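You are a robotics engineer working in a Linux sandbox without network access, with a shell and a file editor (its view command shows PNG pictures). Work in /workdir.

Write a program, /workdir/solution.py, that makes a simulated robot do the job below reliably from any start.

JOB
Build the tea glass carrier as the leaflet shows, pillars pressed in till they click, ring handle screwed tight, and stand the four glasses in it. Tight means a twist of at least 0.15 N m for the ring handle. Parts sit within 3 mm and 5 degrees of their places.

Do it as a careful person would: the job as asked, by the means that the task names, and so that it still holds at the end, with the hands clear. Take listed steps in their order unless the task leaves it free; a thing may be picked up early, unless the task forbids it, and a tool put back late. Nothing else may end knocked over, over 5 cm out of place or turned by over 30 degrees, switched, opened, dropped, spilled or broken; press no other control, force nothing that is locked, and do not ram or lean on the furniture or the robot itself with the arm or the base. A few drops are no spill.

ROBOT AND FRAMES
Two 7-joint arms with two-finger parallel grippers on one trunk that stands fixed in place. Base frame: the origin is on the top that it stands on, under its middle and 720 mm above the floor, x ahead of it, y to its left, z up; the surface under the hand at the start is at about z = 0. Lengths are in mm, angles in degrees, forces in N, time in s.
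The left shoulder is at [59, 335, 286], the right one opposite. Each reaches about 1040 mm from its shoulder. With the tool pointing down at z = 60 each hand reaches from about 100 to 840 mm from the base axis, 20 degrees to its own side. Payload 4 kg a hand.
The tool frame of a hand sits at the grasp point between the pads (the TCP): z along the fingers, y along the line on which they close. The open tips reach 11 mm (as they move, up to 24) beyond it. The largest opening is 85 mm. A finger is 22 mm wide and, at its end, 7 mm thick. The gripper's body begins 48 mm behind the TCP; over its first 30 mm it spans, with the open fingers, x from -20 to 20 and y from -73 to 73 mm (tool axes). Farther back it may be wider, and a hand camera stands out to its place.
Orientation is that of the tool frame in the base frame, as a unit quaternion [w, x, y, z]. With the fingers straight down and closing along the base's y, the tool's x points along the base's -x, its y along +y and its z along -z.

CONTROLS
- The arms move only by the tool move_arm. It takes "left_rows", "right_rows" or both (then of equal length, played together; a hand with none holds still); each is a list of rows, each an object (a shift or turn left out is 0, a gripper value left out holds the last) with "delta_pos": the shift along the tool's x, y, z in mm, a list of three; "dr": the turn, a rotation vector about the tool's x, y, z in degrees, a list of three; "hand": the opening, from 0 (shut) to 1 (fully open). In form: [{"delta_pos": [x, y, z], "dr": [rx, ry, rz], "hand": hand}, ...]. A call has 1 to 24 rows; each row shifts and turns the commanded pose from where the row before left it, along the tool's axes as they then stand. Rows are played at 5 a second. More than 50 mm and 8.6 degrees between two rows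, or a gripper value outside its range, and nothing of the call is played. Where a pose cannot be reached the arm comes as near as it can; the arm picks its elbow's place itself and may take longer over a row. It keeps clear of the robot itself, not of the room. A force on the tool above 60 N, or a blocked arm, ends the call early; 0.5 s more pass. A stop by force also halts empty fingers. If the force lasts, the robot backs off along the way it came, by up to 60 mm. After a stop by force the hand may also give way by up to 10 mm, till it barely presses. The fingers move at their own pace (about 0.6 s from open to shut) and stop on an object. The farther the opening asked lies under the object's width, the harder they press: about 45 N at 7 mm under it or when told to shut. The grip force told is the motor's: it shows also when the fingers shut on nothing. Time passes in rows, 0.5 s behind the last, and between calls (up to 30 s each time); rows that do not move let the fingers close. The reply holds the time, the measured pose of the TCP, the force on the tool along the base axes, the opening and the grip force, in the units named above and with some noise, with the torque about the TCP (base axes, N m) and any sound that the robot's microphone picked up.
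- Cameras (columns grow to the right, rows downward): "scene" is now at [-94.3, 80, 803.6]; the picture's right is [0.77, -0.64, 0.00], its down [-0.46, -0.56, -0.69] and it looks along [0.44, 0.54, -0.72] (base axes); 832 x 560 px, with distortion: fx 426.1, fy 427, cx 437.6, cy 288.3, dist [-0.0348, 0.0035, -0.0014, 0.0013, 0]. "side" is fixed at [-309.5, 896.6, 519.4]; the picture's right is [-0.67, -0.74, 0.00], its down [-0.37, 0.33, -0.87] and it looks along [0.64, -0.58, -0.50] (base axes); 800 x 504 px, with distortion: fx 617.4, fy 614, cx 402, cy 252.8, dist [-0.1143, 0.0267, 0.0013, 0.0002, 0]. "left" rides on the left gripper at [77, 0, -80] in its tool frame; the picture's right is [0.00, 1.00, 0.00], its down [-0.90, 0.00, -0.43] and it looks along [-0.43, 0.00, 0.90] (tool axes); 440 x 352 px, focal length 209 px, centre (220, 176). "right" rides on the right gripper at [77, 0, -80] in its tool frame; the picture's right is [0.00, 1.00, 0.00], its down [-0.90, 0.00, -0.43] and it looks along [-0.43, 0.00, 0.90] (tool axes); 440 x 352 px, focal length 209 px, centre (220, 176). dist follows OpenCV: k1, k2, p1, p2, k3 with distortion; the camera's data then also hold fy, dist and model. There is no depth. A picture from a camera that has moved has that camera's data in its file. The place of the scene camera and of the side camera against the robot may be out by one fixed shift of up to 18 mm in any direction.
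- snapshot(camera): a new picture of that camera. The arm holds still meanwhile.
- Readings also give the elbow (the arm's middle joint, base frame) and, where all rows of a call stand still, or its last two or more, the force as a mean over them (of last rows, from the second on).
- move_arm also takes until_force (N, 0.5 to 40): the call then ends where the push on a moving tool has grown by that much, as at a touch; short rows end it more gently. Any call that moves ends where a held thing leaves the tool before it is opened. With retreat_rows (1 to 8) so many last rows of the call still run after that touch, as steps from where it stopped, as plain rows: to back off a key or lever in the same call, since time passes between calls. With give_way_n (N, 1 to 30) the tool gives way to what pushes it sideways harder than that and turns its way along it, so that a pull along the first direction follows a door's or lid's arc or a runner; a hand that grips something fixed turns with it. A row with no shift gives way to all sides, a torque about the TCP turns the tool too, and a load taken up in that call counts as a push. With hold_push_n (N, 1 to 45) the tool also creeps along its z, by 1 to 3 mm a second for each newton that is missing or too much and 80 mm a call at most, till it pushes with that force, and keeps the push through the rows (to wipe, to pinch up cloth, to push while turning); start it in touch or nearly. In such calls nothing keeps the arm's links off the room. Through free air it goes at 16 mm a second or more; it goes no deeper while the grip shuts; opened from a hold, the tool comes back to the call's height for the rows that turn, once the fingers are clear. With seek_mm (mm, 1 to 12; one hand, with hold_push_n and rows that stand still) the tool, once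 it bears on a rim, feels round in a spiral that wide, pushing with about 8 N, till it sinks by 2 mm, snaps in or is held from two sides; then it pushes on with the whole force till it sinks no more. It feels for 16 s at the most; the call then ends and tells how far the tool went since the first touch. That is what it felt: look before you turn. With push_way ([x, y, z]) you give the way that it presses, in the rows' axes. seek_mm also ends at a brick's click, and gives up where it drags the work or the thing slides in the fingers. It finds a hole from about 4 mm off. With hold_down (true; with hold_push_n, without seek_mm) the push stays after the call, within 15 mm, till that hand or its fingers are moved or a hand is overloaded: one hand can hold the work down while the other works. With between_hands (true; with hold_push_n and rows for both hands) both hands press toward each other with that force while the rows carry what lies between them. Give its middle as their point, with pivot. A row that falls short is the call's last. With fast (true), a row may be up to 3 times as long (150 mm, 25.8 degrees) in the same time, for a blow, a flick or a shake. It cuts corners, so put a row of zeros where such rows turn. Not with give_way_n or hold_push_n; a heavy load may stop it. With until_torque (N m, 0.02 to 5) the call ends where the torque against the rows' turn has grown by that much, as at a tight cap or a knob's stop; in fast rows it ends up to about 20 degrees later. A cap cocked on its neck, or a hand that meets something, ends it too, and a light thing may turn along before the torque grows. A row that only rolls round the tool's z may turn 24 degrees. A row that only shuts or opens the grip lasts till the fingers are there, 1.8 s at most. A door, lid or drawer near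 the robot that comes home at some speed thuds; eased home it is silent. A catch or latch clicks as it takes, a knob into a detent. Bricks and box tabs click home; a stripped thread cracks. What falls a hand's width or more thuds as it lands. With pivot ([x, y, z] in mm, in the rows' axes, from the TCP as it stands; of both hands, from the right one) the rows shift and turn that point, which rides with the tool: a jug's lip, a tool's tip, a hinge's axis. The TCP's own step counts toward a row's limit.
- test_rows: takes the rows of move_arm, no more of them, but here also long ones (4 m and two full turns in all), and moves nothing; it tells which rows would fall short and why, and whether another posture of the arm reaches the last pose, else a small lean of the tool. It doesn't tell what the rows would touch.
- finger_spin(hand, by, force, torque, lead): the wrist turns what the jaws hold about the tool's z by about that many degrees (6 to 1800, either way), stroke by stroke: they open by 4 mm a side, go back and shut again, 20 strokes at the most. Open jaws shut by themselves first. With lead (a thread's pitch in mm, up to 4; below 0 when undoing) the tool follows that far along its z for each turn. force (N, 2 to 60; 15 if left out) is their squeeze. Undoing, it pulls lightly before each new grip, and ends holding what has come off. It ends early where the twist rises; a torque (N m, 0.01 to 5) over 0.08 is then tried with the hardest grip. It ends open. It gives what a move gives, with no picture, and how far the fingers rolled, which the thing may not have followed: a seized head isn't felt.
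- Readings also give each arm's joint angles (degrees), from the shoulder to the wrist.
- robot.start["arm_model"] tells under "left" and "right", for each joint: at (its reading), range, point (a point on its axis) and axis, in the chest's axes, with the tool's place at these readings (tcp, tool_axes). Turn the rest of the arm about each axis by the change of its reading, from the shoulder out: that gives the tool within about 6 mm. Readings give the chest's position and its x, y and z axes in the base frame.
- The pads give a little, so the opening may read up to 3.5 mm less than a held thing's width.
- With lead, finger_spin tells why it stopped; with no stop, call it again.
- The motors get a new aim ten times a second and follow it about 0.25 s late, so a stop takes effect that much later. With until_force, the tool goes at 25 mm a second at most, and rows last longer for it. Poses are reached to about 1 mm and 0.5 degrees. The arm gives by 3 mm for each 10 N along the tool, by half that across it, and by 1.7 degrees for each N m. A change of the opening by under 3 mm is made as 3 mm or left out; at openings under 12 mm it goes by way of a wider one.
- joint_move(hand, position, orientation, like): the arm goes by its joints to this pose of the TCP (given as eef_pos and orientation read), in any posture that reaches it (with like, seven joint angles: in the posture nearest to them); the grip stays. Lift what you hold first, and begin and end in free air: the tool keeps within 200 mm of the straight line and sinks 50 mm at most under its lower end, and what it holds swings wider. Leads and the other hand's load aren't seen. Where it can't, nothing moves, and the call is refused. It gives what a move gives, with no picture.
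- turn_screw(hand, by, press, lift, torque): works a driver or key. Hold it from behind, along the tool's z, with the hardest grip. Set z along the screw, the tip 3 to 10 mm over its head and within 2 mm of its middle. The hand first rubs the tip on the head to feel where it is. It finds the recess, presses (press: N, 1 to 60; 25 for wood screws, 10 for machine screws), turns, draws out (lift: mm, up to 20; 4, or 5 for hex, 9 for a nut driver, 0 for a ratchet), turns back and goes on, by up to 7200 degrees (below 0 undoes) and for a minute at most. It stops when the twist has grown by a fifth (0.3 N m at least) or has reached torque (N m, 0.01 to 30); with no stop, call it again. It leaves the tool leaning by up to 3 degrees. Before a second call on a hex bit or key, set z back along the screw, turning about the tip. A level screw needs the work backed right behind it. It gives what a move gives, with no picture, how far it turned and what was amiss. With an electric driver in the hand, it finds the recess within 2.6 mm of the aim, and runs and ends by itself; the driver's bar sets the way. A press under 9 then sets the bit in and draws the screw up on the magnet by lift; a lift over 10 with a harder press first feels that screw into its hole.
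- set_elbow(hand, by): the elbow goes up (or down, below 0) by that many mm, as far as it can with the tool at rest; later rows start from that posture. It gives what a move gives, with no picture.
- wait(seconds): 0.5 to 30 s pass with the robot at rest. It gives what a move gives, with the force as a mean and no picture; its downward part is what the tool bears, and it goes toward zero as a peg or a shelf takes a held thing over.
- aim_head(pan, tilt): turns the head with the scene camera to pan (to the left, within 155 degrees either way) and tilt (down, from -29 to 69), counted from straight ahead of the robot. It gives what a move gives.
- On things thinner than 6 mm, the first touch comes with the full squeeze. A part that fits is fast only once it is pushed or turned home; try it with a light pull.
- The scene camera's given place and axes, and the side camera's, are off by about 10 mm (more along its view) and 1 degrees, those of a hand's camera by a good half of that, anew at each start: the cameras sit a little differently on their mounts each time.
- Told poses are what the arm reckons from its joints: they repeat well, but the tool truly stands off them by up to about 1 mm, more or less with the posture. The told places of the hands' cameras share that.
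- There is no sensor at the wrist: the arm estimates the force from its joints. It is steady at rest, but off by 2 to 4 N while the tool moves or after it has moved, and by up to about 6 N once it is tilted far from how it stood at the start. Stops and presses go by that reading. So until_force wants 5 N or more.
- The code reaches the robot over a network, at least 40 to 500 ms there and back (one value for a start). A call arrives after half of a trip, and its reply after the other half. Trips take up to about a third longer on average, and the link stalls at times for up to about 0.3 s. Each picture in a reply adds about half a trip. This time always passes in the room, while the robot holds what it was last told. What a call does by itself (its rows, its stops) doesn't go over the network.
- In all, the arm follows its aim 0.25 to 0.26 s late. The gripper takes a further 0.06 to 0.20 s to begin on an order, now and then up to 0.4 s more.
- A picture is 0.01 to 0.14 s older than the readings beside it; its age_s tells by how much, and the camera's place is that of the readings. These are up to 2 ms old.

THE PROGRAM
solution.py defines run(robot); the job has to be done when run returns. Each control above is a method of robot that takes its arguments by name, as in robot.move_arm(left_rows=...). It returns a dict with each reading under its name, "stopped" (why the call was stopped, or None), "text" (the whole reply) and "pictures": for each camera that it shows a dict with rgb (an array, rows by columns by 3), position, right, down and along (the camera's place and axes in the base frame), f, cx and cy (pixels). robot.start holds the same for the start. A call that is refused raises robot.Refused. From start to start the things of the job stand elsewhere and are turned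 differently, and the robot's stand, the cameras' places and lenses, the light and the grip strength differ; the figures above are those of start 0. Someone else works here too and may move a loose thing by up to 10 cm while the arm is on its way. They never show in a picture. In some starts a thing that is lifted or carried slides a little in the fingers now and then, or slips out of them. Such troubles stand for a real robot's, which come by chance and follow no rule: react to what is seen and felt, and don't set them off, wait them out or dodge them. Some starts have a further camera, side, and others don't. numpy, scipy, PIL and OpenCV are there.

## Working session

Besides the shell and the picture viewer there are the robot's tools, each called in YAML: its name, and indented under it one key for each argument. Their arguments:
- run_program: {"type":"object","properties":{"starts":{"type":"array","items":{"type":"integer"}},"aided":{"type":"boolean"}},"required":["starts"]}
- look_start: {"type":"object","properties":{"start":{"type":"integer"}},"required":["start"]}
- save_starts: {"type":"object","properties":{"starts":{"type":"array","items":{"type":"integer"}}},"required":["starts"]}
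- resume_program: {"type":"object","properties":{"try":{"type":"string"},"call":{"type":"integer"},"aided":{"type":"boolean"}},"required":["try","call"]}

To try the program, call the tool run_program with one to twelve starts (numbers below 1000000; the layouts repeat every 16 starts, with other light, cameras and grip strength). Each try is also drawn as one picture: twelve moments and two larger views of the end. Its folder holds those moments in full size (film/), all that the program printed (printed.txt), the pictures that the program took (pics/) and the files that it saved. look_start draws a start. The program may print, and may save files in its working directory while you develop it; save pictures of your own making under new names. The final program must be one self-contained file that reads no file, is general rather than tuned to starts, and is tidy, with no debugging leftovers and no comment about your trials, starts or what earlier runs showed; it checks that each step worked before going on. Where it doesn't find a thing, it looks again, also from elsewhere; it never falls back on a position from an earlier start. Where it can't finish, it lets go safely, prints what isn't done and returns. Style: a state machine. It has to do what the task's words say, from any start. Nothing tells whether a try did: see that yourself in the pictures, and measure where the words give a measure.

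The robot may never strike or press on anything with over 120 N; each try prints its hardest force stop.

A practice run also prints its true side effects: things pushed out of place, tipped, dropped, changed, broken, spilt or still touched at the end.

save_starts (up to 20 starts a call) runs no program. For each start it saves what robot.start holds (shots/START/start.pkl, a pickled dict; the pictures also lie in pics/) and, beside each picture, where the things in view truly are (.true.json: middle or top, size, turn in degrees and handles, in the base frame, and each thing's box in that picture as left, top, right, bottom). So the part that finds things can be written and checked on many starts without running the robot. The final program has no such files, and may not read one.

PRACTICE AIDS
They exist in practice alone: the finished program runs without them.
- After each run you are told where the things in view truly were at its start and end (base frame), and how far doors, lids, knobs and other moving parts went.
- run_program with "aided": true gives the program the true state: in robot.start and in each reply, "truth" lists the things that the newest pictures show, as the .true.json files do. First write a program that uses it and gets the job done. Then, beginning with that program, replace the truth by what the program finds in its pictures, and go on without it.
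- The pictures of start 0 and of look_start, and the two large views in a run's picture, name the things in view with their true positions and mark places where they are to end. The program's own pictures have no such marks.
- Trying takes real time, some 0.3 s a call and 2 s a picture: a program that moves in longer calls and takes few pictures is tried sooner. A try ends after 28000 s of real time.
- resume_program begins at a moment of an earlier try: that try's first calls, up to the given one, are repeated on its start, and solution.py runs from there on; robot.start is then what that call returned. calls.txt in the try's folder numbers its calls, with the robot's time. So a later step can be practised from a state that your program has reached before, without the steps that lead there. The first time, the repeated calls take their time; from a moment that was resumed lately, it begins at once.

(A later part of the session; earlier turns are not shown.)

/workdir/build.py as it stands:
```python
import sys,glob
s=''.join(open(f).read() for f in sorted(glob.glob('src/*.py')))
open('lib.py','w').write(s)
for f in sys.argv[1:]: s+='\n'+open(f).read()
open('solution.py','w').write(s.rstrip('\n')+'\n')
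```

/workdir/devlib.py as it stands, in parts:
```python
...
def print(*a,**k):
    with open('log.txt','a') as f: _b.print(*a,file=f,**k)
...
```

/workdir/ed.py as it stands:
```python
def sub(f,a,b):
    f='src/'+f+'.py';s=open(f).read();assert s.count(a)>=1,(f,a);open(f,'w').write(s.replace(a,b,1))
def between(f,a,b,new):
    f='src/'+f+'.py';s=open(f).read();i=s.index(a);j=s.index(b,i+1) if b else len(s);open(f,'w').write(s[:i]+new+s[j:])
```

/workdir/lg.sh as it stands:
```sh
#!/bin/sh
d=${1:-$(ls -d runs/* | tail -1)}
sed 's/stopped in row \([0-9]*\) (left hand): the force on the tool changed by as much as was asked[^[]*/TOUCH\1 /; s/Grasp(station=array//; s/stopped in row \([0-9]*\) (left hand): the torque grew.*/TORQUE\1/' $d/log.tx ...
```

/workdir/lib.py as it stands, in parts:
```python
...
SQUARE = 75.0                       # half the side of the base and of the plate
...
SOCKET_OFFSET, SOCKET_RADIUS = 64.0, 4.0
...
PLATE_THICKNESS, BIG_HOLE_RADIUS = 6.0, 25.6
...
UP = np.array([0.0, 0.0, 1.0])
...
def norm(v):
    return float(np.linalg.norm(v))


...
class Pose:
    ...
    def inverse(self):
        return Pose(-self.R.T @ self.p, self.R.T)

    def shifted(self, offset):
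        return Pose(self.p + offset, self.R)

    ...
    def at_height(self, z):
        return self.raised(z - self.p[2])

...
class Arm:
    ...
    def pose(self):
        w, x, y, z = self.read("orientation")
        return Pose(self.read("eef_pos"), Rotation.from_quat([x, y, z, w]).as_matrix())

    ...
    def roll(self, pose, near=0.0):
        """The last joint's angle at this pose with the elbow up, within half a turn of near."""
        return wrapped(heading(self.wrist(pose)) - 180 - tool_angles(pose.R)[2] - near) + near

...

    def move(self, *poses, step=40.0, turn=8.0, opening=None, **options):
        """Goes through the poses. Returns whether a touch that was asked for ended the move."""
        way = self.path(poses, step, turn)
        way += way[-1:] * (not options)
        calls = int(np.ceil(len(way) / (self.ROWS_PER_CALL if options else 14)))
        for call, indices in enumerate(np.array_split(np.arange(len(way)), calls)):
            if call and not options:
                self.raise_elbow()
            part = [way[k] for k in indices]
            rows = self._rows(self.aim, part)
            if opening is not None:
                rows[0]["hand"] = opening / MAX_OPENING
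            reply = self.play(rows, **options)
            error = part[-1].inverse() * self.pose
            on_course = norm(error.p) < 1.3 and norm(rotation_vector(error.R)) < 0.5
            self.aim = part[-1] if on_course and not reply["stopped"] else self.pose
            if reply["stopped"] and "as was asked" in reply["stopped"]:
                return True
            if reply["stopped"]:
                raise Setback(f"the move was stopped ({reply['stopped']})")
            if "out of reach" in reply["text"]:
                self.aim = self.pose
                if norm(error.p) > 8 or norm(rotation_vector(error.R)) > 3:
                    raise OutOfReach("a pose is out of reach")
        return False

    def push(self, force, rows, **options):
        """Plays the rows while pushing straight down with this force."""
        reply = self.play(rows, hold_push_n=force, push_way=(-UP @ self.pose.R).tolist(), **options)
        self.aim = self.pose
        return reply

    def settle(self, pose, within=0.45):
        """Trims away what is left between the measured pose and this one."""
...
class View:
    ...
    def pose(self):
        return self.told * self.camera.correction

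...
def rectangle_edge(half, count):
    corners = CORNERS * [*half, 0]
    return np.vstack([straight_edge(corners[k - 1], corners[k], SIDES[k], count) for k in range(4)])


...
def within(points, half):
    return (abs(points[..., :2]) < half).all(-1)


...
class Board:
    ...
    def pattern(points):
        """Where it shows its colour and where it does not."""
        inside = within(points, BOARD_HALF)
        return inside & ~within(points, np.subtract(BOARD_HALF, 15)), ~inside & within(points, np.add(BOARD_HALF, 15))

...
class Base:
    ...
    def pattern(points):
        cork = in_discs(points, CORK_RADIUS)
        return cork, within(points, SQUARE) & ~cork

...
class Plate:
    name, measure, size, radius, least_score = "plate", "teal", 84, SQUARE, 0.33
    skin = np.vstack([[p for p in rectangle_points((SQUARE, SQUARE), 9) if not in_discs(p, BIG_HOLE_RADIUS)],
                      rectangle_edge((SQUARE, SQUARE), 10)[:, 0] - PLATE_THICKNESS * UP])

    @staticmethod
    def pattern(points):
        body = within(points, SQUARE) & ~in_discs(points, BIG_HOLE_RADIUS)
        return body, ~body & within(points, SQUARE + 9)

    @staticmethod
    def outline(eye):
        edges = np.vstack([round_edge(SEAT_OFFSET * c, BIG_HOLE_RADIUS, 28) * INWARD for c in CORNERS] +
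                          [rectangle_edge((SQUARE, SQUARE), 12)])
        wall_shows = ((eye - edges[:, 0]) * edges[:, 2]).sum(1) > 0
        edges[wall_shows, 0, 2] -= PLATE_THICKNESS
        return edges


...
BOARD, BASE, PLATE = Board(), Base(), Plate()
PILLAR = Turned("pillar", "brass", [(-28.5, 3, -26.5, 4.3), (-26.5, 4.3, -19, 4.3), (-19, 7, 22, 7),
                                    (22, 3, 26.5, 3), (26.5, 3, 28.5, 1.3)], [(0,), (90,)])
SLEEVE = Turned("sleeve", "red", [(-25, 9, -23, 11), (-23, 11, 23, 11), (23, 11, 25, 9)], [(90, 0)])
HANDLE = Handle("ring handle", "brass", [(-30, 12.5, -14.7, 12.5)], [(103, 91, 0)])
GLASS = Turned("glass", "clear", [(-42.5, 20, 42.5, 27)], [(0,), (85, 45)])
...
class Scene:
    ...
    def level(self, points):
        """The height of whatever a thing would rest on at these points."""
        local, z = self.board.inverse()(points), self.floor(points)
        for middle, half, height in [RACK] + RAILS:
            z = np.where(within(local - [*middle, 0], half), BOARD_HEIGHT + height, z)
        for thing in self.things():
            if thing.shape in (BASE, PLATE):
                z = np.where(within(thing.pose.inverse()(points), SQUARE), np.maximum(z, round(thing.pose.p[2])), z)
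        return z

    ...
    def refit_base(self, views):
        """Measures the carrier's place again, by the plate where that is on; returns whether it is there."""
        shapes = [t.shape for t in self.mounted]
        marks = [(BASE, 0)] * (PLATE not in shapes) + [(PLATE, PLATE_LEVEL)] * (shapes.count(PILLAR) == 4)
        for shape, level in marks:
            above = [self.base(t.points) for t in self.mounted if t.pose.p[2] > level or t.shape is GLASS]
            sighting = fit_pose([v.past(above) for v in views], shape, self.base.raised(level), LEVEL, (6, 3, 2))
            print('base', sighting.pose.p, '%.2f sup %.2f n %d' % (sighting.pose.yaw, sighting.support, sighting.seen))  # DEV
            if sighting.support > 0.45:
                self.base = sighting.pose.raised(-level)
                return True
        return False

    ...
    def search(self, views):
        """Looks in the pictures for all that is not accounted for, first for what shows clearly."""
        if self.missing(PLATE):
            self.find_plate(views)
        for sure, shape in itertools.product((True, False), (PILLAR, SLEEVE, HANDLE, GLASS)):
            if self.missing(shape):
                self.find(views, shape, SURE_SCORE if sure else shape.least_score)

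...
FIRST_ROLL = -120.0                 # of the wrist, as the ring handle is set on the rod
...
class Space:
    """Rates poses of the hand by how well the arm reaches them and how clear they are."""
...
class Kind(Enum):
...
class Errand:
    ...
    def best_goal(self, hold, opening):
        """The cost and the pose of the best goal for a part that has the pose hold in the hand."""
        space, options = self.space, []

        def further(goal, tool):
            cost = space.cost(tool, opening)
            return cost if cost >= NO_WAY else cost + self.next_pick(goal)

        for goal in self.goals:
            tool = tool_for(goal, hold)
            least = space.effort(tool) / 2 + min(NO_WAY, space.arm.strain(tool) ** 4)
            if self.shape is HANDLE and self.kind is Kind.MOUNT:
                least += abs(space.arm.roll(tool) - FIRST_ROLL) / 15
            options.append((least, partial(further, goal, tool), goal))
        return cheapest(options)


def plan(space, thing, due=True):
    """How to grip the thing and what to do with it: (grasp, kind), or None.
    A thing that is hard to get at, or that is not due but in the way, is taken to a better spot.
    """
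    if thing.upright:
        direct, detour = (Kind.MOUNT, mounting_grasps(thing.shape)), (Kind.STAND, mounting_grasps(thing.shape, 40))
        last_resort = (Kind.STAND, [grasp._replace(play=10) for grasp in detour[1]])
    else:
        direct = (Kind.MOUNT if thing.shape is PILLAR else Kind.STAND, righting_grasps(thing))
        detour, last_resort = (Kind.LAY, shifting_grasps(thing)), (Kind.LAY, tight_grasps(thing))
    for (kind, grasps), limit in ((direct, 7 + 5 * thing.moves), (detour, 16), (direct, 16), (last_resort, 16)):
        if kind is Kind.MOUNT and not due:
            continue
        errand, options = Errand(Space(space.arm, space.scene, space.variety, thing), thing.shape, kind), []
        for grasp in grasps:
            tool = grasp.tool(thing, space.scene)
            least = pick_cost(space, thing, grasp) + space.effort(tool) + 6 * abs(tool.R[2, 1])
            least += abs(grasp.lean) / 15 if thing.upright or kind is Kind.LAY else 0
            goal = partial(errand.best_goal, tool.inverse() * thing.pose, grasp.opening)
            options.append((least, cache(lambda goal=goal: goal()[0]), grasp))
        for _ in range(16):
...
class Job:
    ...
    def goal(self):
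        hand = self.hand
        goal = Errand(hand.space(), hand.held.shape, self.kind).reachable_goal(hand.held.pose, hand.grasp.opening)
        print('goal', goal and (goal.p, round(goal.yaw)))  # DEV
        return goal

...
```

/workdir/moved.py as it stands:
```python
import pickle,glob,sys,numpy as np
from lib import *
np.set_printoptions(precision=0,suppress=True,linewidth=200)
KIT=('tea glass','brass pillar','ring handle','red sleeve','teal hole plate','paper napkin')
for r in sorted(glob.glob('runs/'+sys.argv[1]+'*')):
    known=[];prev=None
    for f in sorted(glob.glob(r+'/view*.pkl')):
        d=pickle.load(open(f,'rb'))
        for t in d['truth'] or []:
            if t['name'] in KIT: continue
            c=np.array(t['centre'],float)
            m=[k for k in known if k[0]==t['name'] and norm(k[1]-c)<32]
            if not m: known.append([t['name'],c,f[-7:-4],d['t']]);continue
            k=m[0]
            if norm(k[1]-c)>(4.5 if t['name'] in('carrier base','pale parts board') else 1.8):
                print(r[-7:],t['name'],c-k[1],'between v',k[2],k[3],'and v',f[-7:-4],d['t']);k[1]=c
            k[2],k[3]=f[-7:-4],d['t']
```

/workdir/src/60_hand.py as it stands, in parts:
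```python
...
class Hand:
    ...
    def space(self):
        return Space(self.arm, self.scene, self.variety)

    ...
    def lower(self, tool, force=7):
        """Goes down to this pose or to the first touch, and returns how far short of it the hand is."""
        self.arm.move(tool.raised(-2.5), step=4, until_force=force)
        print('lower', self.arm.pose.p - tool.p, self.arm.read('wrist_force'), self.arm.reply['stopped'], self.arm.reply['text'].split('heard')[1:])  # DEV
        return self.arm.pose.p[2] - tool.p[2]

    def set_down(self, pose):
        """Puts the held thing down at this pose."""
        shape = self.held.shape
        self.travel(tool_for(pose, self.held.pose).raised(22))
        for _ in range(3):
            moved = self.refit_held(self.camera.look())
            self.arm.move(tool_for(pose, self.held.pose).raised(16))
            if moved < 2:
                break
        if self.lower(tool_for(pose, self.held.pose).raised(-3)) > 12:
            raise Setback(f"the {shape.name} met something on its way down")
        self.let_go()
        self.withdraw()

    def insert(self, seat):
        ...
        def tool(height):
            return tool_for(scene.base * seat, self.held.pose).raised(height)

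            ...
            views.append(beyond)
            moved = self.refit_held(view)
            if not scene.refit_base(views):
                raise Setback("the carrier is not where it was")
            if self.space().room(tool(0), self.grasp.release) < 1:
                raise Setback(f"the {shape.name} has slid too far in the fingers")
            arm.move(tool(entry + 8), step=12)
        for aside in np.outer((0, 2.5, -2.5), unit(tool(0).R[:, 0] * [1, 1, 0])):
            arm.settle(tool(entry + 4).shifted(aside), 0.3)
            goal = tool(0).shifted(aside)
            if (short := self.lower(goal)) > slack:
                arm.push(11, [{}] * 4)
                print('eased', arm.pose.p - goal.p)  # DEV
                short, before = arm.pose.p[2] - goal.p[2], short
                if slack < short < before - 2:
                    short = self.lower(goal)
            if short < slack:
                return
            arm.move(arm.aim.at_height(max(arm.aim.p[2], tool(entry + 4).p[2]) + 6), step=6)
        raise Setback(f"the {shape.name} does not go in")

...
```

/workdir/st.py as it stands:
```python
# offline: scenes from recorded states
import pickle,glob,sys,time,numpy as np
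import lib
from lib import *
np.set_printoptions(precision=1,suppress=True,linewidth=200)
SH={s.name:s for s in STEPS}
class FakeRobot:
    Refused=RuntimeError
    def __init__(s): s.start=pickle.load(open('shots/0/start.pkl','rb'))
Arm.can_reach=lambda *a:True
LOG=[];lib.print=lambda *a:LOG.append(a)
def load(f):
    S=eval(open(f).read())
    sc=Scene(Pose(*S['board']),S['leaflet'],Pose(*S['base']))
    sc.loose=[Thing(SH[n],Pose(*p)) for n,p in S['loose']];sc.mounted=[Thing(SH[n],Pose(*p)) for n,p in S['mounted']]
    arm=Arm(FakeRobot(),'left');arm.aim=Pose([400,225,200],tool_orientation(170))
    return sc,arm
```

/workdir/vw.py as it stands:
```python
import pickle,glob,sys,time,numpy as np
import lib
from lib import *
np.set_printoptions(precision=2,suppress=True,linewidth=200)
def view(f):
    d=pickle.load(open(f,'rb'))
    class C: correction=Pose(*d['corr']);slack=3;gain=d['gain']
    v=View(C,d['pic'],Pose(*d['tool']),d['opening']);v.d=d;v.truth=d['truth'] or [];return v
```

```bash
cd /workdir && for s in 80 82 87; do echo "#### $s"; ./lg.sh runs/024_start$s | awk '/DROPPED plate/{f=1} f' | grep -v -E "^ +(glass|sleeve|ring)|^board" | awk '{print} /does not show/{n=1} n&&n++>8{exit}'; done
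```

```text
#### 80
DROPPED plate [394.6 424.8 200.2]
Setback: dropped on purpose.
== recover 478.2
== survey 483.7
base [427.73 425.65  28.92] 0.23 sup 1.00 n 112
elbow 79 688.9 [-0.18  0.16  0.05] [ 65.1 -17.5 119.1 128.9 -29.7  45.7  76.6]
UNWIND [ 67.8  19.9 125.1 135.2 -49.   55.4 146.1]
UNWOUND [14.1 -0.9 31.9 88.6  0.3 92.2  1.2] [359.8 425.3 409.1]
base [428.57 425.22  28.91] -0.08 sup 0.91 n 448
seated? plate 5 [1.01 0.78 0.53] tilt 0.2 score 0.03
plate [302.44 426.07  52.91] 22.8 0.89 [302.44 426.07  35.  ]
   plate [302.44 426.07  52.91] 23 1.0
== fetch 555.4
refit plate [303.12 425.47  54.04] d [ 0.68 -0.61  1.13] tilt 23.1 sup 0.91 n 476 score 0.78
      v91 true-est [ 1.9  0.5 -3. ] tilt 23/23.1
MOUNT cost 2.928583651566443
plan MOUNT ([40.,  0., -3.]), width=33.5, depth=7.0, yaw=180.0, lean=-16, bank=0, play=26)
refit plate [303.25 425.76  53.58] d [ 0.13  0.29 -0.46] tilt 23.0 sup 0.87 n 635 score 0.77
      v92 true-est [ 1.8  0.2 -2.6] tilt 23/23.0
refit plate [303.33 425.85  53.32] d [ 0.08  0.09 -0.26] tilt 22.8 sup 0.86 n 749 score 0.70
      v93 true-est [ 1.7  0.2 -2.3] tilt 23/22.8
gripped 34.0 38.6 [ 0.6 -1.7  1. ] [0.07 0.2  0.63]
== mount 608.2
goal (array([428.58, 425.25,  76.91]), 0)
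held plate [-39.43   0.05  25.64] [ 0.18 -0.03 -0.11 -0.06 -0.14  0.07] 0.85 [ 0.8  -0.15 -0.83 -0.08 -0.03  0.04] 0.89 n 74 34.0
      v94 true-est [ 0.8 -0.6 -2.3] tilt 0/0.2 moved 0.4
base [429.03 425.98  28.91] 0.11 sup 1.00 n 98
held plate [-39.25   0.02  25.53] [ 0.04 -0.08 -0.17  0.01 -0.12 -0.  ] 0.89 [ 0.4  -0.22 -0.66 -0.04 -0.11 -0.02] 0.93 n 74 34.0
      v95 true-est [ 0.2 -0.7 -2.3] tilt 0/0.2 moved 0.3
base [429.15 426.    28.91] 0.10 sup 1.00 n 164
lower [-0.12  0.78 -0.64] [ 0.  -0.3  2. ] None []
== check 627.2
base [429.15 426.    76.91] 0.10 sup 0.00 n 0
Setback: the plate does not show in its place.
== recover 634.3
== survey 639.8
base [428.51 425.7   28.91] 0.26 sup 0.70 n 112
base [429.98 425.    28.91] 0.15 sup 0.58 n 442
seated? plate 5 [-0.03  0.81  0.5 ] tilt 0.2 score 0.79
== check 659.7
base [430.77 425.6   76.93] 0.17 sup 0.92 n 480
seated? plate 3 [ 0.01 -0.1   0.83] tilt 0.2 score 0.78
#### 82
DROPPED plate [421.1 226.9 200.9]
Setback: dropped on purpose.
== recover 493.7
== survey 500.2
base [429.73 225.19  29.06] -0.16 sup 0.96 n 112
base [429.88 225.48  29.07] -0.12 sup 0.90 n 448
seated? plate 5 [ 0.95 -0.03 -0.26] tilt 0.3 score -0.02
plate [318.79 227.02  59.6 ] 28.4 0.97 [318.79 227.02  35.  ]
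   plate [318.79 227.02  59.6 ] 28 1.0
== fetch 565.4
refit plate [318.71 227.01  60.28] d [-0.08 -0.01  0.69] tilt 28.7 sup 0.95 n 476 score 0.78
      v89 true-est [ 1.3 -1.  -3.3] tilt 28/28.7
MOUNT cost 5.253160455171427
plan MOUNT ([  0., -40.,  -3.]), width=33.5, depth=7.0, yaw=90.0, lean=-16, bank=0, play=26)
refit plate [318.8  226.94  60.34] d [ 0.09 -0.06  0.06] tilt 28.7 sup 0.94 n 633 score 0.78
      v90 true-est [ 1.2 -0.9 -3.3] tilt 28/28.7
refit plate [318.88 226.89  60.2 ] d [ 0.08 -0.05 -0.14] tilt 28.7 sup 0.92 n 761 score 0.73
      v91 true-est [ 1.1 -0.9 -3.2] tilt 28/28.7
gripped 34.1 22.2 [-0.7 -0.4  1.8] [-0.32  0.01  0.57]
== mount 615.6
goal (array([429.87, 225.48,  77.07]), 0)
held plate [-39.13   0.29  25.61] [-0.04 -0.12  0.11 -0.04 -0.09  0.16] 0.71 [-0.73 -0.26  0.78 -0.22 -0.23  0.4 ] 0.84 n 79 34.1
      v92 true-est [ 0.3 -0.  -3.4] tilt 0/0.3 moved 0.4
base [429.63 225.58  29.07] -0.11 sup 1.00 n 94
held plate [-39.18   0.17  25.73] [-0.31 -0.08 -0.1  -0.02 -0.03  0.03] 0.64 [-1.11 -0.37  0.19 -0.12 -0.17  0.27] 0.80 n 76 34.1
      v93 true-est [ 0.7  0.1 -2.6] tilt 0/0.5 moved 0.6
base [429.74 225.63  29.07] -0.08 sup 1.00 n 151
lower [-0.47 -0.31  0.68] [-0.2  0.9  2.5] TOUCH18 []
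== check 638.3
base [429.74 225.63  77.07] -0.08 sup 0.00 n 0
Setback: the plate does not show in its place.
== recover 646.0
== survey 652.8
base [429.34 225.09  29.07] -0.10 sup 0.67 n 112
base [429.97 225.64  29.09] -0.17 sup 0.56 n 444
seated? plate 5 [ 0.33 -0.09  1.37] tilt 0.2 score 0.79
== check 674.6
base [430.63 225.91  77.1 ] -0.75 sup 0.90 n 480
seated? plate 3 [-0.09 -0.05  0.55] tilt 0.2 score 0.80
#### 87
DROPPED plate [291.6 225.1 201.3]
Setback: dropped on purpose.
== recover 779.2
== survey 784.8
base [429.22 224.33  29.09] 0.29 sup 1.00 n 112
base [429.66 224.16  29.1 ] 0.29 sup 1.00 n 448
seated? plate 5 [ 1.01  0.45 -0.93] tilt 0.2 score 0.01
plate [252.5  225.19  25.81] 0.3 0.88 [252.5  225.19  25.  ]
   plate [252.5  225.19  25.  ] 0 1.0
== fetch 838.0
refit plate [251.73 226.41  25.  ] d [-0.77  1.22  0.  ] tilt 0.0 sup 0.96 n 160 score 0.80
      v152 true-est [ 0.3 -0.4 -3. ] tilt 0/0.0
MOUNT cost 1.6748966427688452
plan MOUNT ([40.,  0., -3.]), width=33.5, depth=7.0, yaw=180.0, lean=-8, bank=0, play=26)
refit plate [251.7  226.14  25.01] d [-0.04 -0.28  0.  ] tilt 0.0 sup 0.85 n 312 score 0.76
      v153 true-est [ 0.3 -0.1 -3. ] tilt 0/0.0
refit plate [251.82 226.1   24.99] d [ 0.13 -0.04 -0.01] tilt 0.0 sup 0.76 n 420 score 0.63
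      v154 true-est [ 0.2 -0.1 -3. ] tilt 0/0.0
gripped 33.3 38.4 [ 1.  -0.3 -0.4] [-0.07 -0.01  0.18]
== mount 867.0
goal (array([429.65, 224.16,  77.1 ]), 0)
held plate [-40.09  -0.06  19.36] [ 0.13  0.26  0.04 -0.12 -0.11  0.03] 0.67 [ 0.16  0.47  0.06 -0.14 -0.12 -0.08] 0.72 n 65 33.3
      v155 true-est [-0.2 -0.2 -3. ] tilt 0/0.2 moved 0.5
base [429.31 224.    29.1 ] 0.31 sup 1.00 n 56
held plate [-39.96   0.2   19.4 ] [-0.23  0.16 -0.02 -0.04  0.1  -0.03] 0.64 [-0.54  0.36 -0.13 -0.07 -0.29 -0.08] 0.75 n 61 33.3
      v156 true-est [ 0.3  0.3 -3.1] tilt 0/0.2 moved 0.7
base [429.15 223.96  29.1 ] 0.32 sup 1.00 n 112
lower [ 0.72  0.24 -0.01] [-2.1 -1.5  3.8] None []
== check 884.7
base [429.15 223.96  77.1 ] 0.32 sup 0.00 n 0
Setback: the plate does not show in its place.
== recover 891.6
== survey 897.0
base [429.   223.97  29.1 ] 0.53 sup 0.67 n 112
base [429.49 224.29  29.11] 0.38 sup 0.51 n 448
seated? plate 5 [ 0.7  -0.14  1.12] tilt 0.9 score 0.78
== check 914.8
base [430.65 224.2   77.13] 0.66 sup 0.93 n 476
seated? plate 3 [-0.15 -0.02  1.01] tilt 0.4 score 0.77
```

```bash
cd /workdir && ./lg.sh runs/024_start80 | awk '/DROPPED sleeve/{f=1} f' | grep -v -E "^ +(glass|ring)|^board" | head -70; grep -n -i "refus" runs/024_start80/calls.txt | head; ./lg.sh runs/024_start87 | awk '/DROPPED pillar/{f=1} f' | grep -v -E "^ +(glass|ring|plate|sleeve)|^board|^base" | head -50
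```

```text
DROPPED sleeve [504.6 250.2 232.9]
Setback: dropped on purpose.
== recover 763.2
== survey 768.9
base [428.72 426.46  76.93] 0.32 sup 1.00 n 160
base [428.95 425.6   76.94] 0.10 sup 0.91 n 640
seated? sleeve 5 [-0.2   0.26 -0.19] tilt 0.3 score 0.00
   sleeve [533.19 213.62  11.51] 90 0.65
== fetch 825.6
refit sleeve [534.99 213.43  10.52] d [ 1.81 -0.19 -0.99] tilt 89.5 sup 0.89 n 157 score 0.70
      v136 true-est [ 1.   0.6 -1.2] tilt 90/89.5
STAND cost 100.0
LAY cost 7.268698914826683
plan LAY ([0., 0., 0.]), width=22, depth=12, yaw=0, lean=20, bank=7, play=18)
refit sleeve [535.1  213.43  10.6 ] d [ 0.1  -0.   -0.62] tilt 89.6 sup 0.88 n 210 score 0.69
      v137 true-est [ 0.9  0.6 -1.2] tilt 90/89.6
refit sleeve [535.   213.33  10.19] d [-0.1  -0.1  -0.96] tilt 90.8 sup 0.89 n 268 score 0.72
      v138 true-est [ 1.   0.7 -1.3] tilt 90/90.8
gripped 21.2 37.4 [ 2.  -2.   0.8] [-0.1  -0.54  0.4 ]
== put_down 882.3
goal (array([263.57, 419.57,  20.01]), 90)
held sleeve [-8.21  0.   21.17] [ 0.34  0.02  0.14  0.    0.04 -0.01] 0.72 [ 0.15 -0.2   1.18 -0.01 -0.26  0.02] 1.00 n 33 21.2
      v139 true-est [ 1.   0.8 -1. ] tilt 91/89.9 moved 0.4
lower [1.31 1.38 4.77] [-0.7 -1.8  1. ] TOUCH6 []
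== fetch 896.4
refit sleeve [266.64 421.8   19.9 ] d [ 3.07  2.24 -0.12] tilt 93.2 sup 0.79 n 159 score 0.69
      v142 true-est [ 0.4  0.2 -2.3] tilt 90/93.2
STAND cost 1.7570289333227946
plan STAND ([ 0.,  0., 10.]), width=22, depth=10, yaw=0, lean=45, bank=0, play=26)
refit sleeve [266.51 421.28  19.9 ] d [-0.13 -0.52 -1.37] tilt 89.7 sup 0.77 n 209 score 0.59
      v143 true-est [ 0.5  0.7 -1.1] tilt 90/89.7
refit sleeve [266.5  420.96  19.75] d [-0.01 -0.33 -0.37] tilt 89.7 sup 0.82 n 266 score 0.58
      v144 true-est [ 0.5  1.  -1.1] tilt 90/89.7
gripped 22.0 38.5 [ 0.  -1.5  0.8] [-0.22  0.19 -0.  ]
== put_down 922.9
goal (array([440.71, 233.2 ,  33.97]), -140)
Setback: row 1 steps farther than a row can; nothing moved.
== recover 924.9
held sleeve [ 3.65  0.   25.21] [-0.06  0.02 -0.02 -0.   -0.    0.  ] 0.12 [-4.8   0.06  2.85 -0.01 -3.72  0.01] 0.47 n 43 21.6
      v145 true-est [ 0.8 -0.2 -1.1] tilt 107/85.8 moved 7.3
== put_down 928.4
goal (array([440.71, 233.2 ,  33.97]), 60)
held sleeve [-1.15  0.06 28.05] [-0.11  0.05 -0.02 -0.01 -0.02  0.01] 0.30 [-2.14 -0.07  1.93  0.02 -1.68 -0.01] 0.68 n 31 21.6
      v146 true-est [-0.6  1.1  0.1] tilt 167/1.6 moved 3.6
held sleeve [-3.3  -0.01 29.98] [-0.11  0.03 -0.01 -0.01 -0.02  0.01] 0.68 [-0.73 -0.08  1.38  0.02 -2.95 -0.02] 0.88 n 33 21.6
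      v147 true-est [-1.4  0.9  0.2] tilt 168/0.3 moved 0.1
lower [1.15 0.03 4.74] [-0.5 -0.6 -0.2] TOUCH6 []
== fetch 943.4
refit sleeve [443.4  236.8   33.97] d [ 2.69  3.6  -0.  ] tilt 0.0 sup 0.67 n 48 score 0.76
      v148 true-est [-0.4  1.2 -0. ] tilt 180/0.0
MOUNT cost 0.23171033393684642
plan MOUNT ([ 0.,  0., 13.]), width=22, depth=12, yaw=15, lean=0, bank=0, play=26)
refit sleeve [443.79 236.95  34.  ] d [ 0.39  0.14 -0.  ] tilt 0.0 sup 0.83 n 101 score 0.66
      v149 true-est [-0.8  1.1 -0. ] tilt 180/0.0
refit sleeve [443.8  236.98  33.99] d [ 0.01  0.03 -0.01] tilt 0.0 sup 0.90 n 156 score 0.75
      v150 true-est [-0.8  1.  -0. ] tilt 180/0.0
gripped 21.6 38.9 [ 0.7 -2.  -1. ] [-0.2   0.33 -0.2 ]
== mount 963.4
goal (array([428.97, 425.64, 101.94]), 165)
held sleeve [ 0.31 -0.   25.3 ] [-0.04 -0.12  0.01  0.02 -0.06 -0.  ] 1.00 [ 0.04 -0.22 -0.04  0.03 -0.62  0.  ] 1.00 n 35 21.6
      v151 true-est [-1.5 -0.  -0.1] tilt 180/0.3 moved 0.2
base [429.82 426.45  76.94] 0.17 sup 1.00 n 148
held sleeve [ 0.27 -0.12 25.31] [-0.06 -0.12 -0.02  0.02 -0.01 -0.  ] 0.83 [-0.12 -0.28 -0.02  0.05 -0.12 -0.  ] 0.82 n 34 21.6
      v152 true-est [-1.1 -0.4 -0. ] tilt 180/0.2 moved 0.1
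base [429.95 426.51  76.94] 0.15 sup 1.00 n 276
lower [-0.38  0.35 58.88] [-0.4 -1.9  1.2] TOUCH3 []
eased [-0.08 -0.15 53.38]
lower [ 0.02  0.05 45.88] [-1.  -2.3  2. ] TOUCH4 []
lower [-0.08  0.34 58.48] [ 1.2 -1.9 -1.1] TOUCH3 []
eased [ 0.22 -0.26 40.98]
DROPPED pillar [349.4 138.8 142.5]
Setback: dropped on purpose.
== recover 149.0
== survey 154.3
seated? pillar 5 [ 1.1  -0.92  0.72] tilt 0.9 score -0.04
seated? pillar 5 [-1.3   1.02  0.93] tilt 1.3 score -0.04
seated? pillar 5 [-2.18  0.08  2.35] tilt 1.6 score 0.00
seated? pillar 5 [ 0.06 -2.02  2.03] tilt 1.6 score 0.00
plate [249.2  223.82  25.75] 0.2 0.92 [249.2  223.82  25.  ]
   pillar [272.33 105.25  40.5 ] 0 0.6
   pillar [217.45  51.59  40.51] 0 0.75
   pillar [272.43  51.72  40.5 ] 0 0.72
   pillar [342.95 136.81  16.26] 91 0.44
MOUNT cost 0.3979907852841546
== fetch 256.9
refit pillar [217.25  51.25  40.51] d [-0.2  -0.35 -0.  ] tilt 0.0 sup 1.00 n 27 score 0.77
      v53 true-est [-0.2  0.8  0.5] tilt 0/0.0
MOUNT cost 0.6062983779416884
plan MOUNT ([ 0.,  0., 12.]), width=14, depth=10.5, yaw=225, lean=0, bank=0, play=26)
refit pillar [217.23  51.2   40.51] d [-0.02 -0.04 -0.  ] tilt 0.0 sup 0.98 n 60 score 0.75
      v54 true-est [-0.2  0.8  0.5] tilt 0/0.0
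refit pillar [217.2   51.21  40.51] d [-0.03  0.01 -0.  ] tilt 0.0 sup 0.91 n 103 score 0.72
      v55 true-est [-0.2  0.8  0.5] tilt 0/0.0
gripped 14.1 39.3 [-1.1 -1.4 -0.2] [ 0.2  -0.61  0.19]
== mount 282.9
goal (array([429.9 , 160.48,  48.58]), 15)
held pillar [ 0.31 -0.   26.19] [-0.1   0.09 -0.01  0.02 -0.09 -0.  ] 0.94 [-0.25  0.26  0.03  0.01 -0.45  0.  ] 1.00 n 34 14.1
      v56 true-est [ 0.4 -0.1 -0.2] tilt 1/0.2 moved 0.2
held pillar [ 0.21  0.09 26.18] [ 0.06  0.09  0.03  0.02 -0.03 -0.  ] 0.94 [-0.08  0.2   0.19  0.   -0.23  0.  ] 0.83 n 35 14.1
      v57 true-est [-0.1  0.7  0.2] tilt 0/0.1 moved 0.2
lower [-0.07  0.23  1.23] [-0.9 -0.6  1.2] TOUCH4 []
press [429.3 160.1  75.6] [-4.6  1.1 16.3] None []
press [429.  160.2  74.8] [-8.2  4.1 28. ] None [': snap']
== check 303.8
seated? pillar 2 [0.04 0.44 0.57] tilt 0.1 score 0.70
MOUNT cost 0.3699022455418093
== fetch 310.2
refit pillar [272.36  51.1   40.5 ] d [-0.07 -0.62 -0.  ] tilt 0.0 sup 0.97 n 29 score 0.77
      v60 true-est [-0.4  0.9  0.5] tilt 0/0.0
MOUNT cost 0.4108183519078187
plan MOUNT ([ 0.,  0., 12.]), width=14, depth=10.5, yaw=225, lean=0, bank=0, play=26)
refit pillar [272.3   51.05  40.5 ] d [-0.06 -0.05 -0.  ] tilt 0.0 sup 0.94 n 64 score 0.74
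      v61 true-est [-0.3  0.9  0.5] tilt 0/0.0
refit pillar [272.19  51.12  40.5 ] d [-0.11  0.07 -0.  ] tilt 0.0 sup 0.93 n 109 score 0.73
      v62 true-est [-0.2  0.9  0.5] tilt 0/0.0
gripped 14.1 38.9 [-0.5 -1.3  1.1] [ 0.22  0.08 -0.2 ]
== mount 330.8
goal (array([364.92, 223.97,  48.54]), 0)
held pillar [-0.18  0.   25.8 ] [-0.02  0.02  0.01 -0.02 -0.07  0.  ] 0.79 [ 0.14  0.11 -0.02 -0.04 -0.68 -0.  ] 0.83 n 35 14.1
      v63 true-est [ 0.1 -0.1 -0.1] tilt 0/0.4 moved 0.1
```

```bash
cd /workdir && ./lg.sh runs/024_start80 | awk '/DROPPED sleeve/{f=1} f' | grep -v -E "^ +(glass|ring)|^board" | sed -n '64,120p'; awk '$2>921 && $2<930' runs/024_start80/calls.txt | cut -c1-300; ./lg.sh runs/024_start87 | grep -B14 -A22 "fingers met" | grep -v -E "^ +(glass|ring|plate|sleeve)|^board|^base"
```

```text
      v152 true-est [-1.1 -0.4 -0. ] tilt 180/0.2 moved 0.1
base [429.95 426.51  76.94] 0.15 sup 1.00 n 276
lower [-0.38  0.35 58.88] [-0.4 -1.9  1.2] TOUCH3 []
eased [-0.08 -0.15 53.38]
lower [ 0.02  0.05 45.88] [-1.  -2.3  2. ] TOUCH4 []
lower [-0.08  0.34 58.48] [ 1.2 -1.9 -1.1] TOUCH3 []
eased [ 0.22 -0.26 40.98]
lower [-0.38 -0.36 26.48] [-1.9 -2.3 -0.1] TOUCH6 []
lower [ 1.12  0.46 58.98] [ 0.6 -2.1  0.9] TOUCH4 []
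eased [ 1.02  0.36 58.88]
Setback: the sleeve does not go in.
== recover 1001.0
held sleeve [ 0.25 -0.12 25.28] [-0.02 -0.04  0.01 -0.01 -0.02  0.  ] 0.47 [-1.36 -0.09  0.64 -0.01 -2.92 -0.  ] 1.00 n 30 21.2
      v153 true-est [-0.7 -0.   0.7] tilt 177/2.9 moved 2.8
base [429.73 426.42  76.95] 0.17 sup 1.00 n 149
== put_down 1004.2
goal (array([487.78, 256.41,  33.97]), 80)
held sleeve [-1.05 -0.09 25.94] [-0.05 -0.08 -0.02  0.01 -0.    0.  ] 1.00 [-0.04 -0.15 -0.05  0.02 -0.01  0.  ] 1.00 n 30 21.2
      v154 true-est [-0.2  0.8  1.8] tilt 179/0.3 moved 0.1
lower [ 0.21 -0.28  1.69] [-0.7 -1.8  0.7] TOUCH6 []
== fetch 1017.1
refit sleeve [487.78 256.25  33.96] d [ 0.   -0.15 -0.  ] tilt 0.0 sup 0.98 n 50 score 0.49
      v155 true-est [-0.8  0.7 -0. ] tilt 180/0.0
MOUNT cost 0.5442196890470015
plan MOUNT ([ 0.,  0., 13.]), width=22, depth=12, yaw=30, lean=0, bank=0, play=26)
refit sleeve [488.02 256.25  34.  ] d [ 0.24 -0.01 -0.  ] tilt 0.0 sup 0.98 n 104 score 0.73
      v156 true-est [-1.   0.8 -0. ] tilt 180/0.0
refit sleeve [488.04 256.14  33.99] d [ 0.02 -0.11 -0.01] tilt 0.0 sup 0.94 n 160 score 0.74
      v157 true-est [-1.   0.9 -0. ] tilt 180/0.0
gripped 22.0 38.7 [-1.  -1.1 -1.6] [ 0.56  0.36 -0.3 ]
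== mount 1035.6
goal (array([429.76, 426.46, 101.95]), 105)
held sleeve [ 0.14 -0.   25.2 ] [-0.12 -0.17 -0.05  0.04 -0.    0.  ] 0.97 [ 0.21 -0.39 -0.55  0.1  -0.51  0.  ] 1.00 n 34 22.0
      v158 true-est [-0.2  0.4  0.6] tilt 180/0.2 moved 0.2
base [429.85 426.91  76.95] 0.33 sup 1.00 n 139
held sleeve [ 0.02 -0.17 25.15] [-0.11 -0.17 -0.06  0.03  0.02  0.  ] 0.86 [ 0.37 -0.41 -0.69  0.1  -0.3   0.  ] 0.91 n 34 22.0
      v159 true-est [-0.5 -0.3  0.7] tilt 180/0.2 moved 0.0
base [430.17 426.77  76.95] 0.22 sup 1.00 n 261
lower [ 0.22 -0.94 45.71] [ 0.1 -1.4  0.3] TOUCH7 []
eased [ 0.12 -0.94 34.71]
lower [-0.08 -0.74 -0.19] [ 1.1 -5.2  0.4] TOUCH10 []
== check 1058.2
base [429.49 425.71  76.96] 0.21 sup 0.87 n 468
seated? sleeve 3 [-0.42 -0.54  0.16] tilt 0.6 score 0.68
== finish 1067.4
Not done: 1 x ring handle, 4 x glass.
648 921.4 s move_arm
649 922.9 s move_arm
650 923.2 s test_rows
651 924.9 s move_arm
652 926.7 s move_arm
653 928.4 s move_arm
654 928.5 s snapshot
655 929.0 s test_rows
press [429.1 288.5  74.3] [-4.2 -1.7 16.1] None [': snap']
== check 389.2
seated? pillar 1 [-0.17 -0.11  0.  ] tilt 0.2 score 0.72
== fetch 391.9
refit pillar [343.22 136.37  16.28] d [ 0.28 -0.44  0.03] tilt 89.6 sup 0.85 n 191 score 0.37
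      v74 true-est [-0.2  0.6 -0.3] tilt 90/89.6
MOUNT cost 100.0
LAY cost 6.328758070758964
plan LAY ([0., 0., 0.]), width=14, depth=8, yaw=180, lean=20, bank=0, play=18)
refit pillar [343.25 136.39  16.07] d [ 0.03  0.02 -0.21] tilt 89.1 sup 0.83 n 255 score 0.45
      v75 true-est [-0.3  0.6 -0.3] tilt 90/89.1
refit pillar [343.28 136.35  16.09] d [ 0.02 -0.05 -0.19] tilt 89.3 sup 0.82 n 314 score 0.55
      v76 true-est [-0.3  0.7 -0.2] tilt 90/89.3
Setback: the fingers met something on their way to the pillar.
== recover 411.7
== survey 416.8
seated? pillar 5 [-0.16 -1.36 -0.09] tilt 0.7 score -0.02
plate [249.51 223.71  25.88] 0.4 0.91 [249.51 223.71  25.  ]
   pillar [343.84 136.26  16.9 ] 91 0.37
== fetch 506.1
refit pillar [343.3  136.24  15.91] d [-0.54 -0.02 -0.99] tilt 90.7 sup 0.68 n 196 score 0.47
      v97 true-est [-0.3  0.8 -0.3] tilt 90/90.7
MOUNT cost 100.0
LAY cost 100.0
MOUNT cost 100.0
LAY cost 7.199812367621195
```

```bash
cd /workdir && ./lg.sh runs/024_start84 | grep -B14 -A8 "was blocked" | grep -v -E "^ +(glass|ring|plate|sleeve)|^board|^base"; cat jj.py; python3 moved.py 024
```

```text
      v177 true-est [-0.3  0.3 -0.1] tilt 90/89.9
gripped 14.0 42.6 [-1.  -0.7  2. ] [-0.17  0.82 -0.34]
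== put_down 918.5
goal (array([428.53,  93.64,  15.99]), 0)
held pillar [ 6.79  0.   19.83] [ 0.01  0.    0.    0.01 -0.    0.01] 0.36 [ 0.31  0.01 -0.14  0.01 -0.4   0.02] 0.36 n 11 14.0
      v178 true-est [-0.5 -0.6 -0.5] tilt 90/89.9 moved 0.0
lower [-0.    0.56  3.16] [-1.8  0.5  2.2] TOUCH6 []
== fetch 927.3
refit pillar [428.74 100.16  17.18] d [0.21 6.52 1.19] tilt 89.2 sup 0.77 n 182 score 0.38
      v181 true-est [-0.7 -0.2 -1.2] tilt 90/89.2
MOUNT cost 101.6559720642356
plan MOUNT ([ 0.,  0., 10.]), width=14, depth=8, yaw=0, lean=50, bank=0, play=26)
refit pillar [428.52 100.12  17.5 ] d [-0.22 -0.04  0.32] tilt 89.4 sup 0.69 n 249 score 0.48
      v182 true-est [-0.5 -0.1 -1.5] tilt 90/89.4
Setback: the move was stopped (stopped in row 4 (left hand): the arm was blocked (forearm on something outside); the commanded pose is now the measured one).
== recover 946.7
== survey 952.0
seated? pillar 5 [-0.86  1.68  1.76] tilt 1.4 score 0.00
UNWIND [ 46.9  -0.4 135.8 138.5 -32.   66.1 108.7]
UNWOUND [30.9  0.6 12.3 87.4 -0.3 92.2  1.3] [362.  224.8 408.6]
import pickle,glob,sys,numpy as np
from lib import *
np.set_printoptions(precision=0,suppress=True,linewidth=200)
r,a,b=sys.argv[1],float(sys.argv[2]),float(sys.argv[3])
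for f in sorted(glob.glob(f'runs/{r}/view*.pkl')):
    d=pickle.load(open(f,'rb'));j=d['joints']
    if a<=d['t']<=b: print(f[-7:-4],d['t'],d['tool'][0],tool_angles(d['tool'][1]),j,'elbow z %.0f'%(286+420.8*np.cos(np.radians(j[1]))))
start84 glass carrier leaflet [ 2. -1.  0.] between v 061 298.9 and v 184 962.1
```

```bash
cd /workdir && cat ed.py && cat > e30.py <<'EOF'
from ed import *
sub('45_search','if t.pose.p[2] > level or t.shape is GLASS]','if t.pose.p[2] > level + 1 or t.shape is GLASS]')
sub('20_arm','step=40.0, turn=8.0, opening=None','step=40.0, turn=7.0, opening=None')
sub('50_plan','''            if self.shape is HANDLE and self.kind is Kind.MOUNT:
                least += abs(space.arm.roll(tool) - FIRST_ROLL) / 15
''','''            if self.shape is HANDLE and self.kind is Kind.MOUNT:
                least += abs(space.arm.roll(tool) - FIRST_ROLL) / 15
            if self.shape is PILLAR and self.kind is Kind.MOUNT and len(space.scene.mounted) < 3:
                least += 3 * (goal.p[0] < space.scene.base.p[0] - SOCKET_OFFSET / 2)     # the easiest socket goes last
''')
sub('50_plan','''((direct, 7 + 5 * thing.moves), (detour, 16), (direct, 16), (last_resort, 16)):
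        if kind is Kind.MOUNT and not due:
''','''((direct, 12 if thing.moves else 7), (detour, 16), (direct, 16), (last_resort, 16)):
        if not due if kind is Kind.MOUNT else thing.moves > 3:
''')
between('60_hand','''            arm.settle(tool(entry + 4).shifted(aside), 0.3)''','''            arm.move(arm.aim.at_height(max(arm.aim.p[2], tool(entry''','''            arm.settle(tool(entry + 4).shifted(aside), 0.3)
            if self.ease_in(tool(0).shifted(aside), slack):
                return
''')
sub('60_hand','''    def set_down(self, pose):''','''    def ease_in(self, tool, slack):
        """Lowers to this pose, with a light push wherever the part catches; returns whether it got there."""
        arm, short = self.arm, self.lower(tool)
        while short > slack:
            arm.push(11, [{}] * 4)
            print('eased', arm.pose.p - tool.p)  # DEV
            short, before = arm.pose.p[2] - tool.p[2], short
            if short > max(slack, before - 2):
                return False
            if short > slack:
                short = self.lower(tool)
        return True

    def set_down(self, pose):''')
EOF
python3 e30.py && sed -n '/def insert/,/def press/p' src/60_hand.py
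```

```text
def sub(f,a,b):
    f='src/'+f+'.py';s=open(f).read();assert s.count(a)>=1,(f,a);open(f,'w').write(s.replace(a,b,1))
def between(f,a,b,new):
    f='src/'+f+'.py';s=open(f).read();i=s.index(a);j=s.index(b,i+1) if b else len(s);open(f,'w').write(s[:i]+new+s[j:])
    def insert(self, seat):
        """Lines the held part up over its seat, by sight, and lowers it in."""
        shape, arm, scene = self.held.shape, self.arm, self.scene
        entry, slack = ENTRY[shape]

        def tool(height):
            return tool_for(scene.base * seat, self.held.pose).raised(height)

        self.travel(tool(entry + (20 if shape is GLASS else 45)))
        views = []
        while len(views) < 2 or (moved > 1.2 and len(views) < 5):
            view, beyond = self.look()
            views.append(beyond)
            moved = self.refit_held(view)
            if not scene.refit_base(views):
                raise Setback("the carrier is not where it was")
            if self.space().room(tool(0), self.grasp.release) < 1:
                raise Setback(f"the {shape.name} has slid too far in the fingers")
            arm.move(tool(entry + 8), step=12)
        for aside in np.outer((0, 2.5, -2.5), unit(tool(0).R[:, 0] * [1, 1, 0])):
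            arm.settle(tool(entry + 4).shifted(aside), 0.3)
            if self.ease_in(tool(0).shifted(aside), slack):
                return
            arm.move(arm.aim.at_height(max(arm.aim.p[2], tool(entry + 4).p[2]) + 6), step=6)
        raise Setback(f"the {shape.name} does not go in")

    def press(self, depths, since):
```

```bash
cd /workdir && cat > e31.py <<'EOF'
from ed import *
sub('35_shapes','[(0,), (90,)])','[(0,), (90, 68, 112)])')
sub('45_search','''                z = np.where(within(thing.pose.inverse()(points), SQUARE), np.maximum(z, round(thing.pose.p[2])), z)
''','''                local = thing.pose.inverse()(points)
                solid = Plate.pattern(local)[0] if thing.shape is PLATE else within(local, SQUARE)
                z = np.where(solid, np.maximum(z, round(thing.pose.p[2])), z)
''')
sub('35_shapes','''                      rectangle_edge((SQUARE, SQUARE), 10)[:, 0] - PLATE_THICKNESS * UP])''','''                      rectangle_edge((SQUARE, SQUARE), 10)[:, 0] - PLATE_THICKNESS * UP])''')
EOF
python3 e31.py && python3 build.py devlib.py t_drop.py && cat > o21.py <<'EOF'
# replay the search of the n-th survey of a run:  o21.py RUN t0 t1 statefile
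from vw import *
import st
from st import load,SH
import builtins
r,t0,t1,sf=sys.argv[1],float(sys.argv[2]),float(sys.argv[3]),sys.argv[4]
sc,arm=load(f'runs/{r}/{sf}')
V=[v for v in map(view,sorted(glob.glob(f'runs/{r}/view*.pkl'))) if t0<=v.d['t']<=t1]
print(len(V),'views')
sc.loose=[];t=time.time();sc.search(V);print('%.0fs'%(time.time()-t))
TN={'pillar':'brass pillar','plate':'teal hole plate','sleeve':'red sleeve','ring handle':'ring handle','glass':'tea glass'}
for th in sc.loose:
    T=[x for v in V for x in v.truth if x['name']==TN[th.shape.name]]
    x=min(T,key=lambda x:norm(x['centre']-th.pose.p))
    print(th.shape.name,th.pose.p,'err',x['centre']-th.pose.p,'tilt',round(th.pose.tilt),x.get('tilt'),'score %.2f'%th.score)
    if th.shape.name in sys.argv[5:]:
        p=plan(Space(arm,sc,0),th);print('    ',p)
EOF
ls -t runs/024_start85 | grep state | tac; python3 o21.py 024_start85 284 373 state03_1.txt pillar;  python3 o21.py 024_start85 396 516 state03_1.txt pillar;  python3 o21.py 024_start85 541 644 state03_1.txt pillar
```

```text
state00.txt
state01.txt
state02.txt
state03.txt
state03_1.txt
state03_2.txt
state03_3.txt
state03_4.txt
state03_5.txt
state03_6.txt
state03_7.txt
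state03_8.txt
state03_9.txt
18 views
26s
plate [248.8 225.7  25. ] err [ 0.2 -0.7 -3. ] tilt 0 0 score 1.00
pillar [293.9 178.   24.9] err [ 0.1 -1.   0.1] tilt 116 114 score 0.50
     (Grasp(station=array([ -0.,  -0., -12.]), width=14, depth=8, yaw=180, lean=15, bank=0, play=10), <Kind.LAY: 'lay it down where it can be stood up from'>)
sleeve [487.2  11.7  34. ] err [-0.2  0.3 -0. ] tilt 0 0 score 0.66
ring handle [366.3  71.1  18.4] err [-0.3 -1.1 -0.4] tilt 103 103 score 0.56
glass [384.4 381.1  51.5] err [-0.4 -1.1  0.5] tilt 0 0 score 0.70
glass [306.1 350.4  51.5] err [-0.1 -0.4  0.5] tilt 0 0 score 0.61
glass [494.5 388.2  51.5] err [-0.5 -1.2  0.5] tilt 0 0 score 0.56
glass [197.6 396.6  51.5] err [ 0.4 -0.6  0.5] tilt 0 0 score 0.52
18 views
27s
plate [248.9 225.4  25. ] err [ 0.1 -0.4 -3. ] tilt 0 0 score 1.00
pillar [294.5 177.7  25.6] err [-0.5 -0.7 -0.6] tilt 115 114 score 0.51
     (Grasp(station=array([ -0.,  -0., -12.]), width=14, depth=8, yaw=180, lean=15, bank=0, play=10), <Kind.LAY: 'lay it down where it can be stood up from'>)
sleeve [487.2  11.7  34. ] err [-0.2  0.3 -0. ] tilt 0 0 score 0.61
ring handle [366.4  70.8  17.8] err [-0.4 -0.8  0.2] tilt 104 103 score 0.57
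glass [384.1 381.   51.5] err [-0.1 -1.   0.5] tilt 0 0 score 0.65
glass [306.2 350.5  51.5] err [-0.2 -0.5  0.5] tilt 0 0 score 0.64
glass [495.2 388.4  51.5] err [-1.2 -1.4  0.5] tilt 0 0 score 0.55
glass [197.6 396.7  51.5] err [ 0.4 -0.7  0.5] tilt 0 0 score 0.49
18 views
23s
plate [248.7 225.5  25. ] err [ 0.3 -0.5 -3. ] tilt 0 0 score 1.00
pillar [294.3 177.7  24.8] err [-0.3 -0.7  0.2] tilt 116 114 score 0.51
     (Grasp(station=array([ -0.,  -0., -12.]), width=14, depth=8, yaw=180, lean=15, bank=0, play=10), <Kind.LAY: 'lay it down where it can be stood up from'>)
sleeve [487.4  11.3  34. ] err [-0.4  0.7 -0. ] tilt 0 0 score 0.69
ring handle [366.4  70.8  17.6] err [-0.4 -0.8  0.4] tilt 103 103 score 0.61
glass [383.9 381.1  51.5] err [ 0.1 -1.1  0.5] tilt 0 0 score 0.69
glass [305.9 350.8  51.5] err [ 0.1 -0.8  0.5] tilt 0 0 score 0.62
glass [495.2 388.3  51.5] err [-1.2 -1.3  0.5] tilt 0 0 score 0.58
glass [197.2 396.5  51.5] err [ 0.8 -0.5  0.5] tilt 0 0 score 0.53
```

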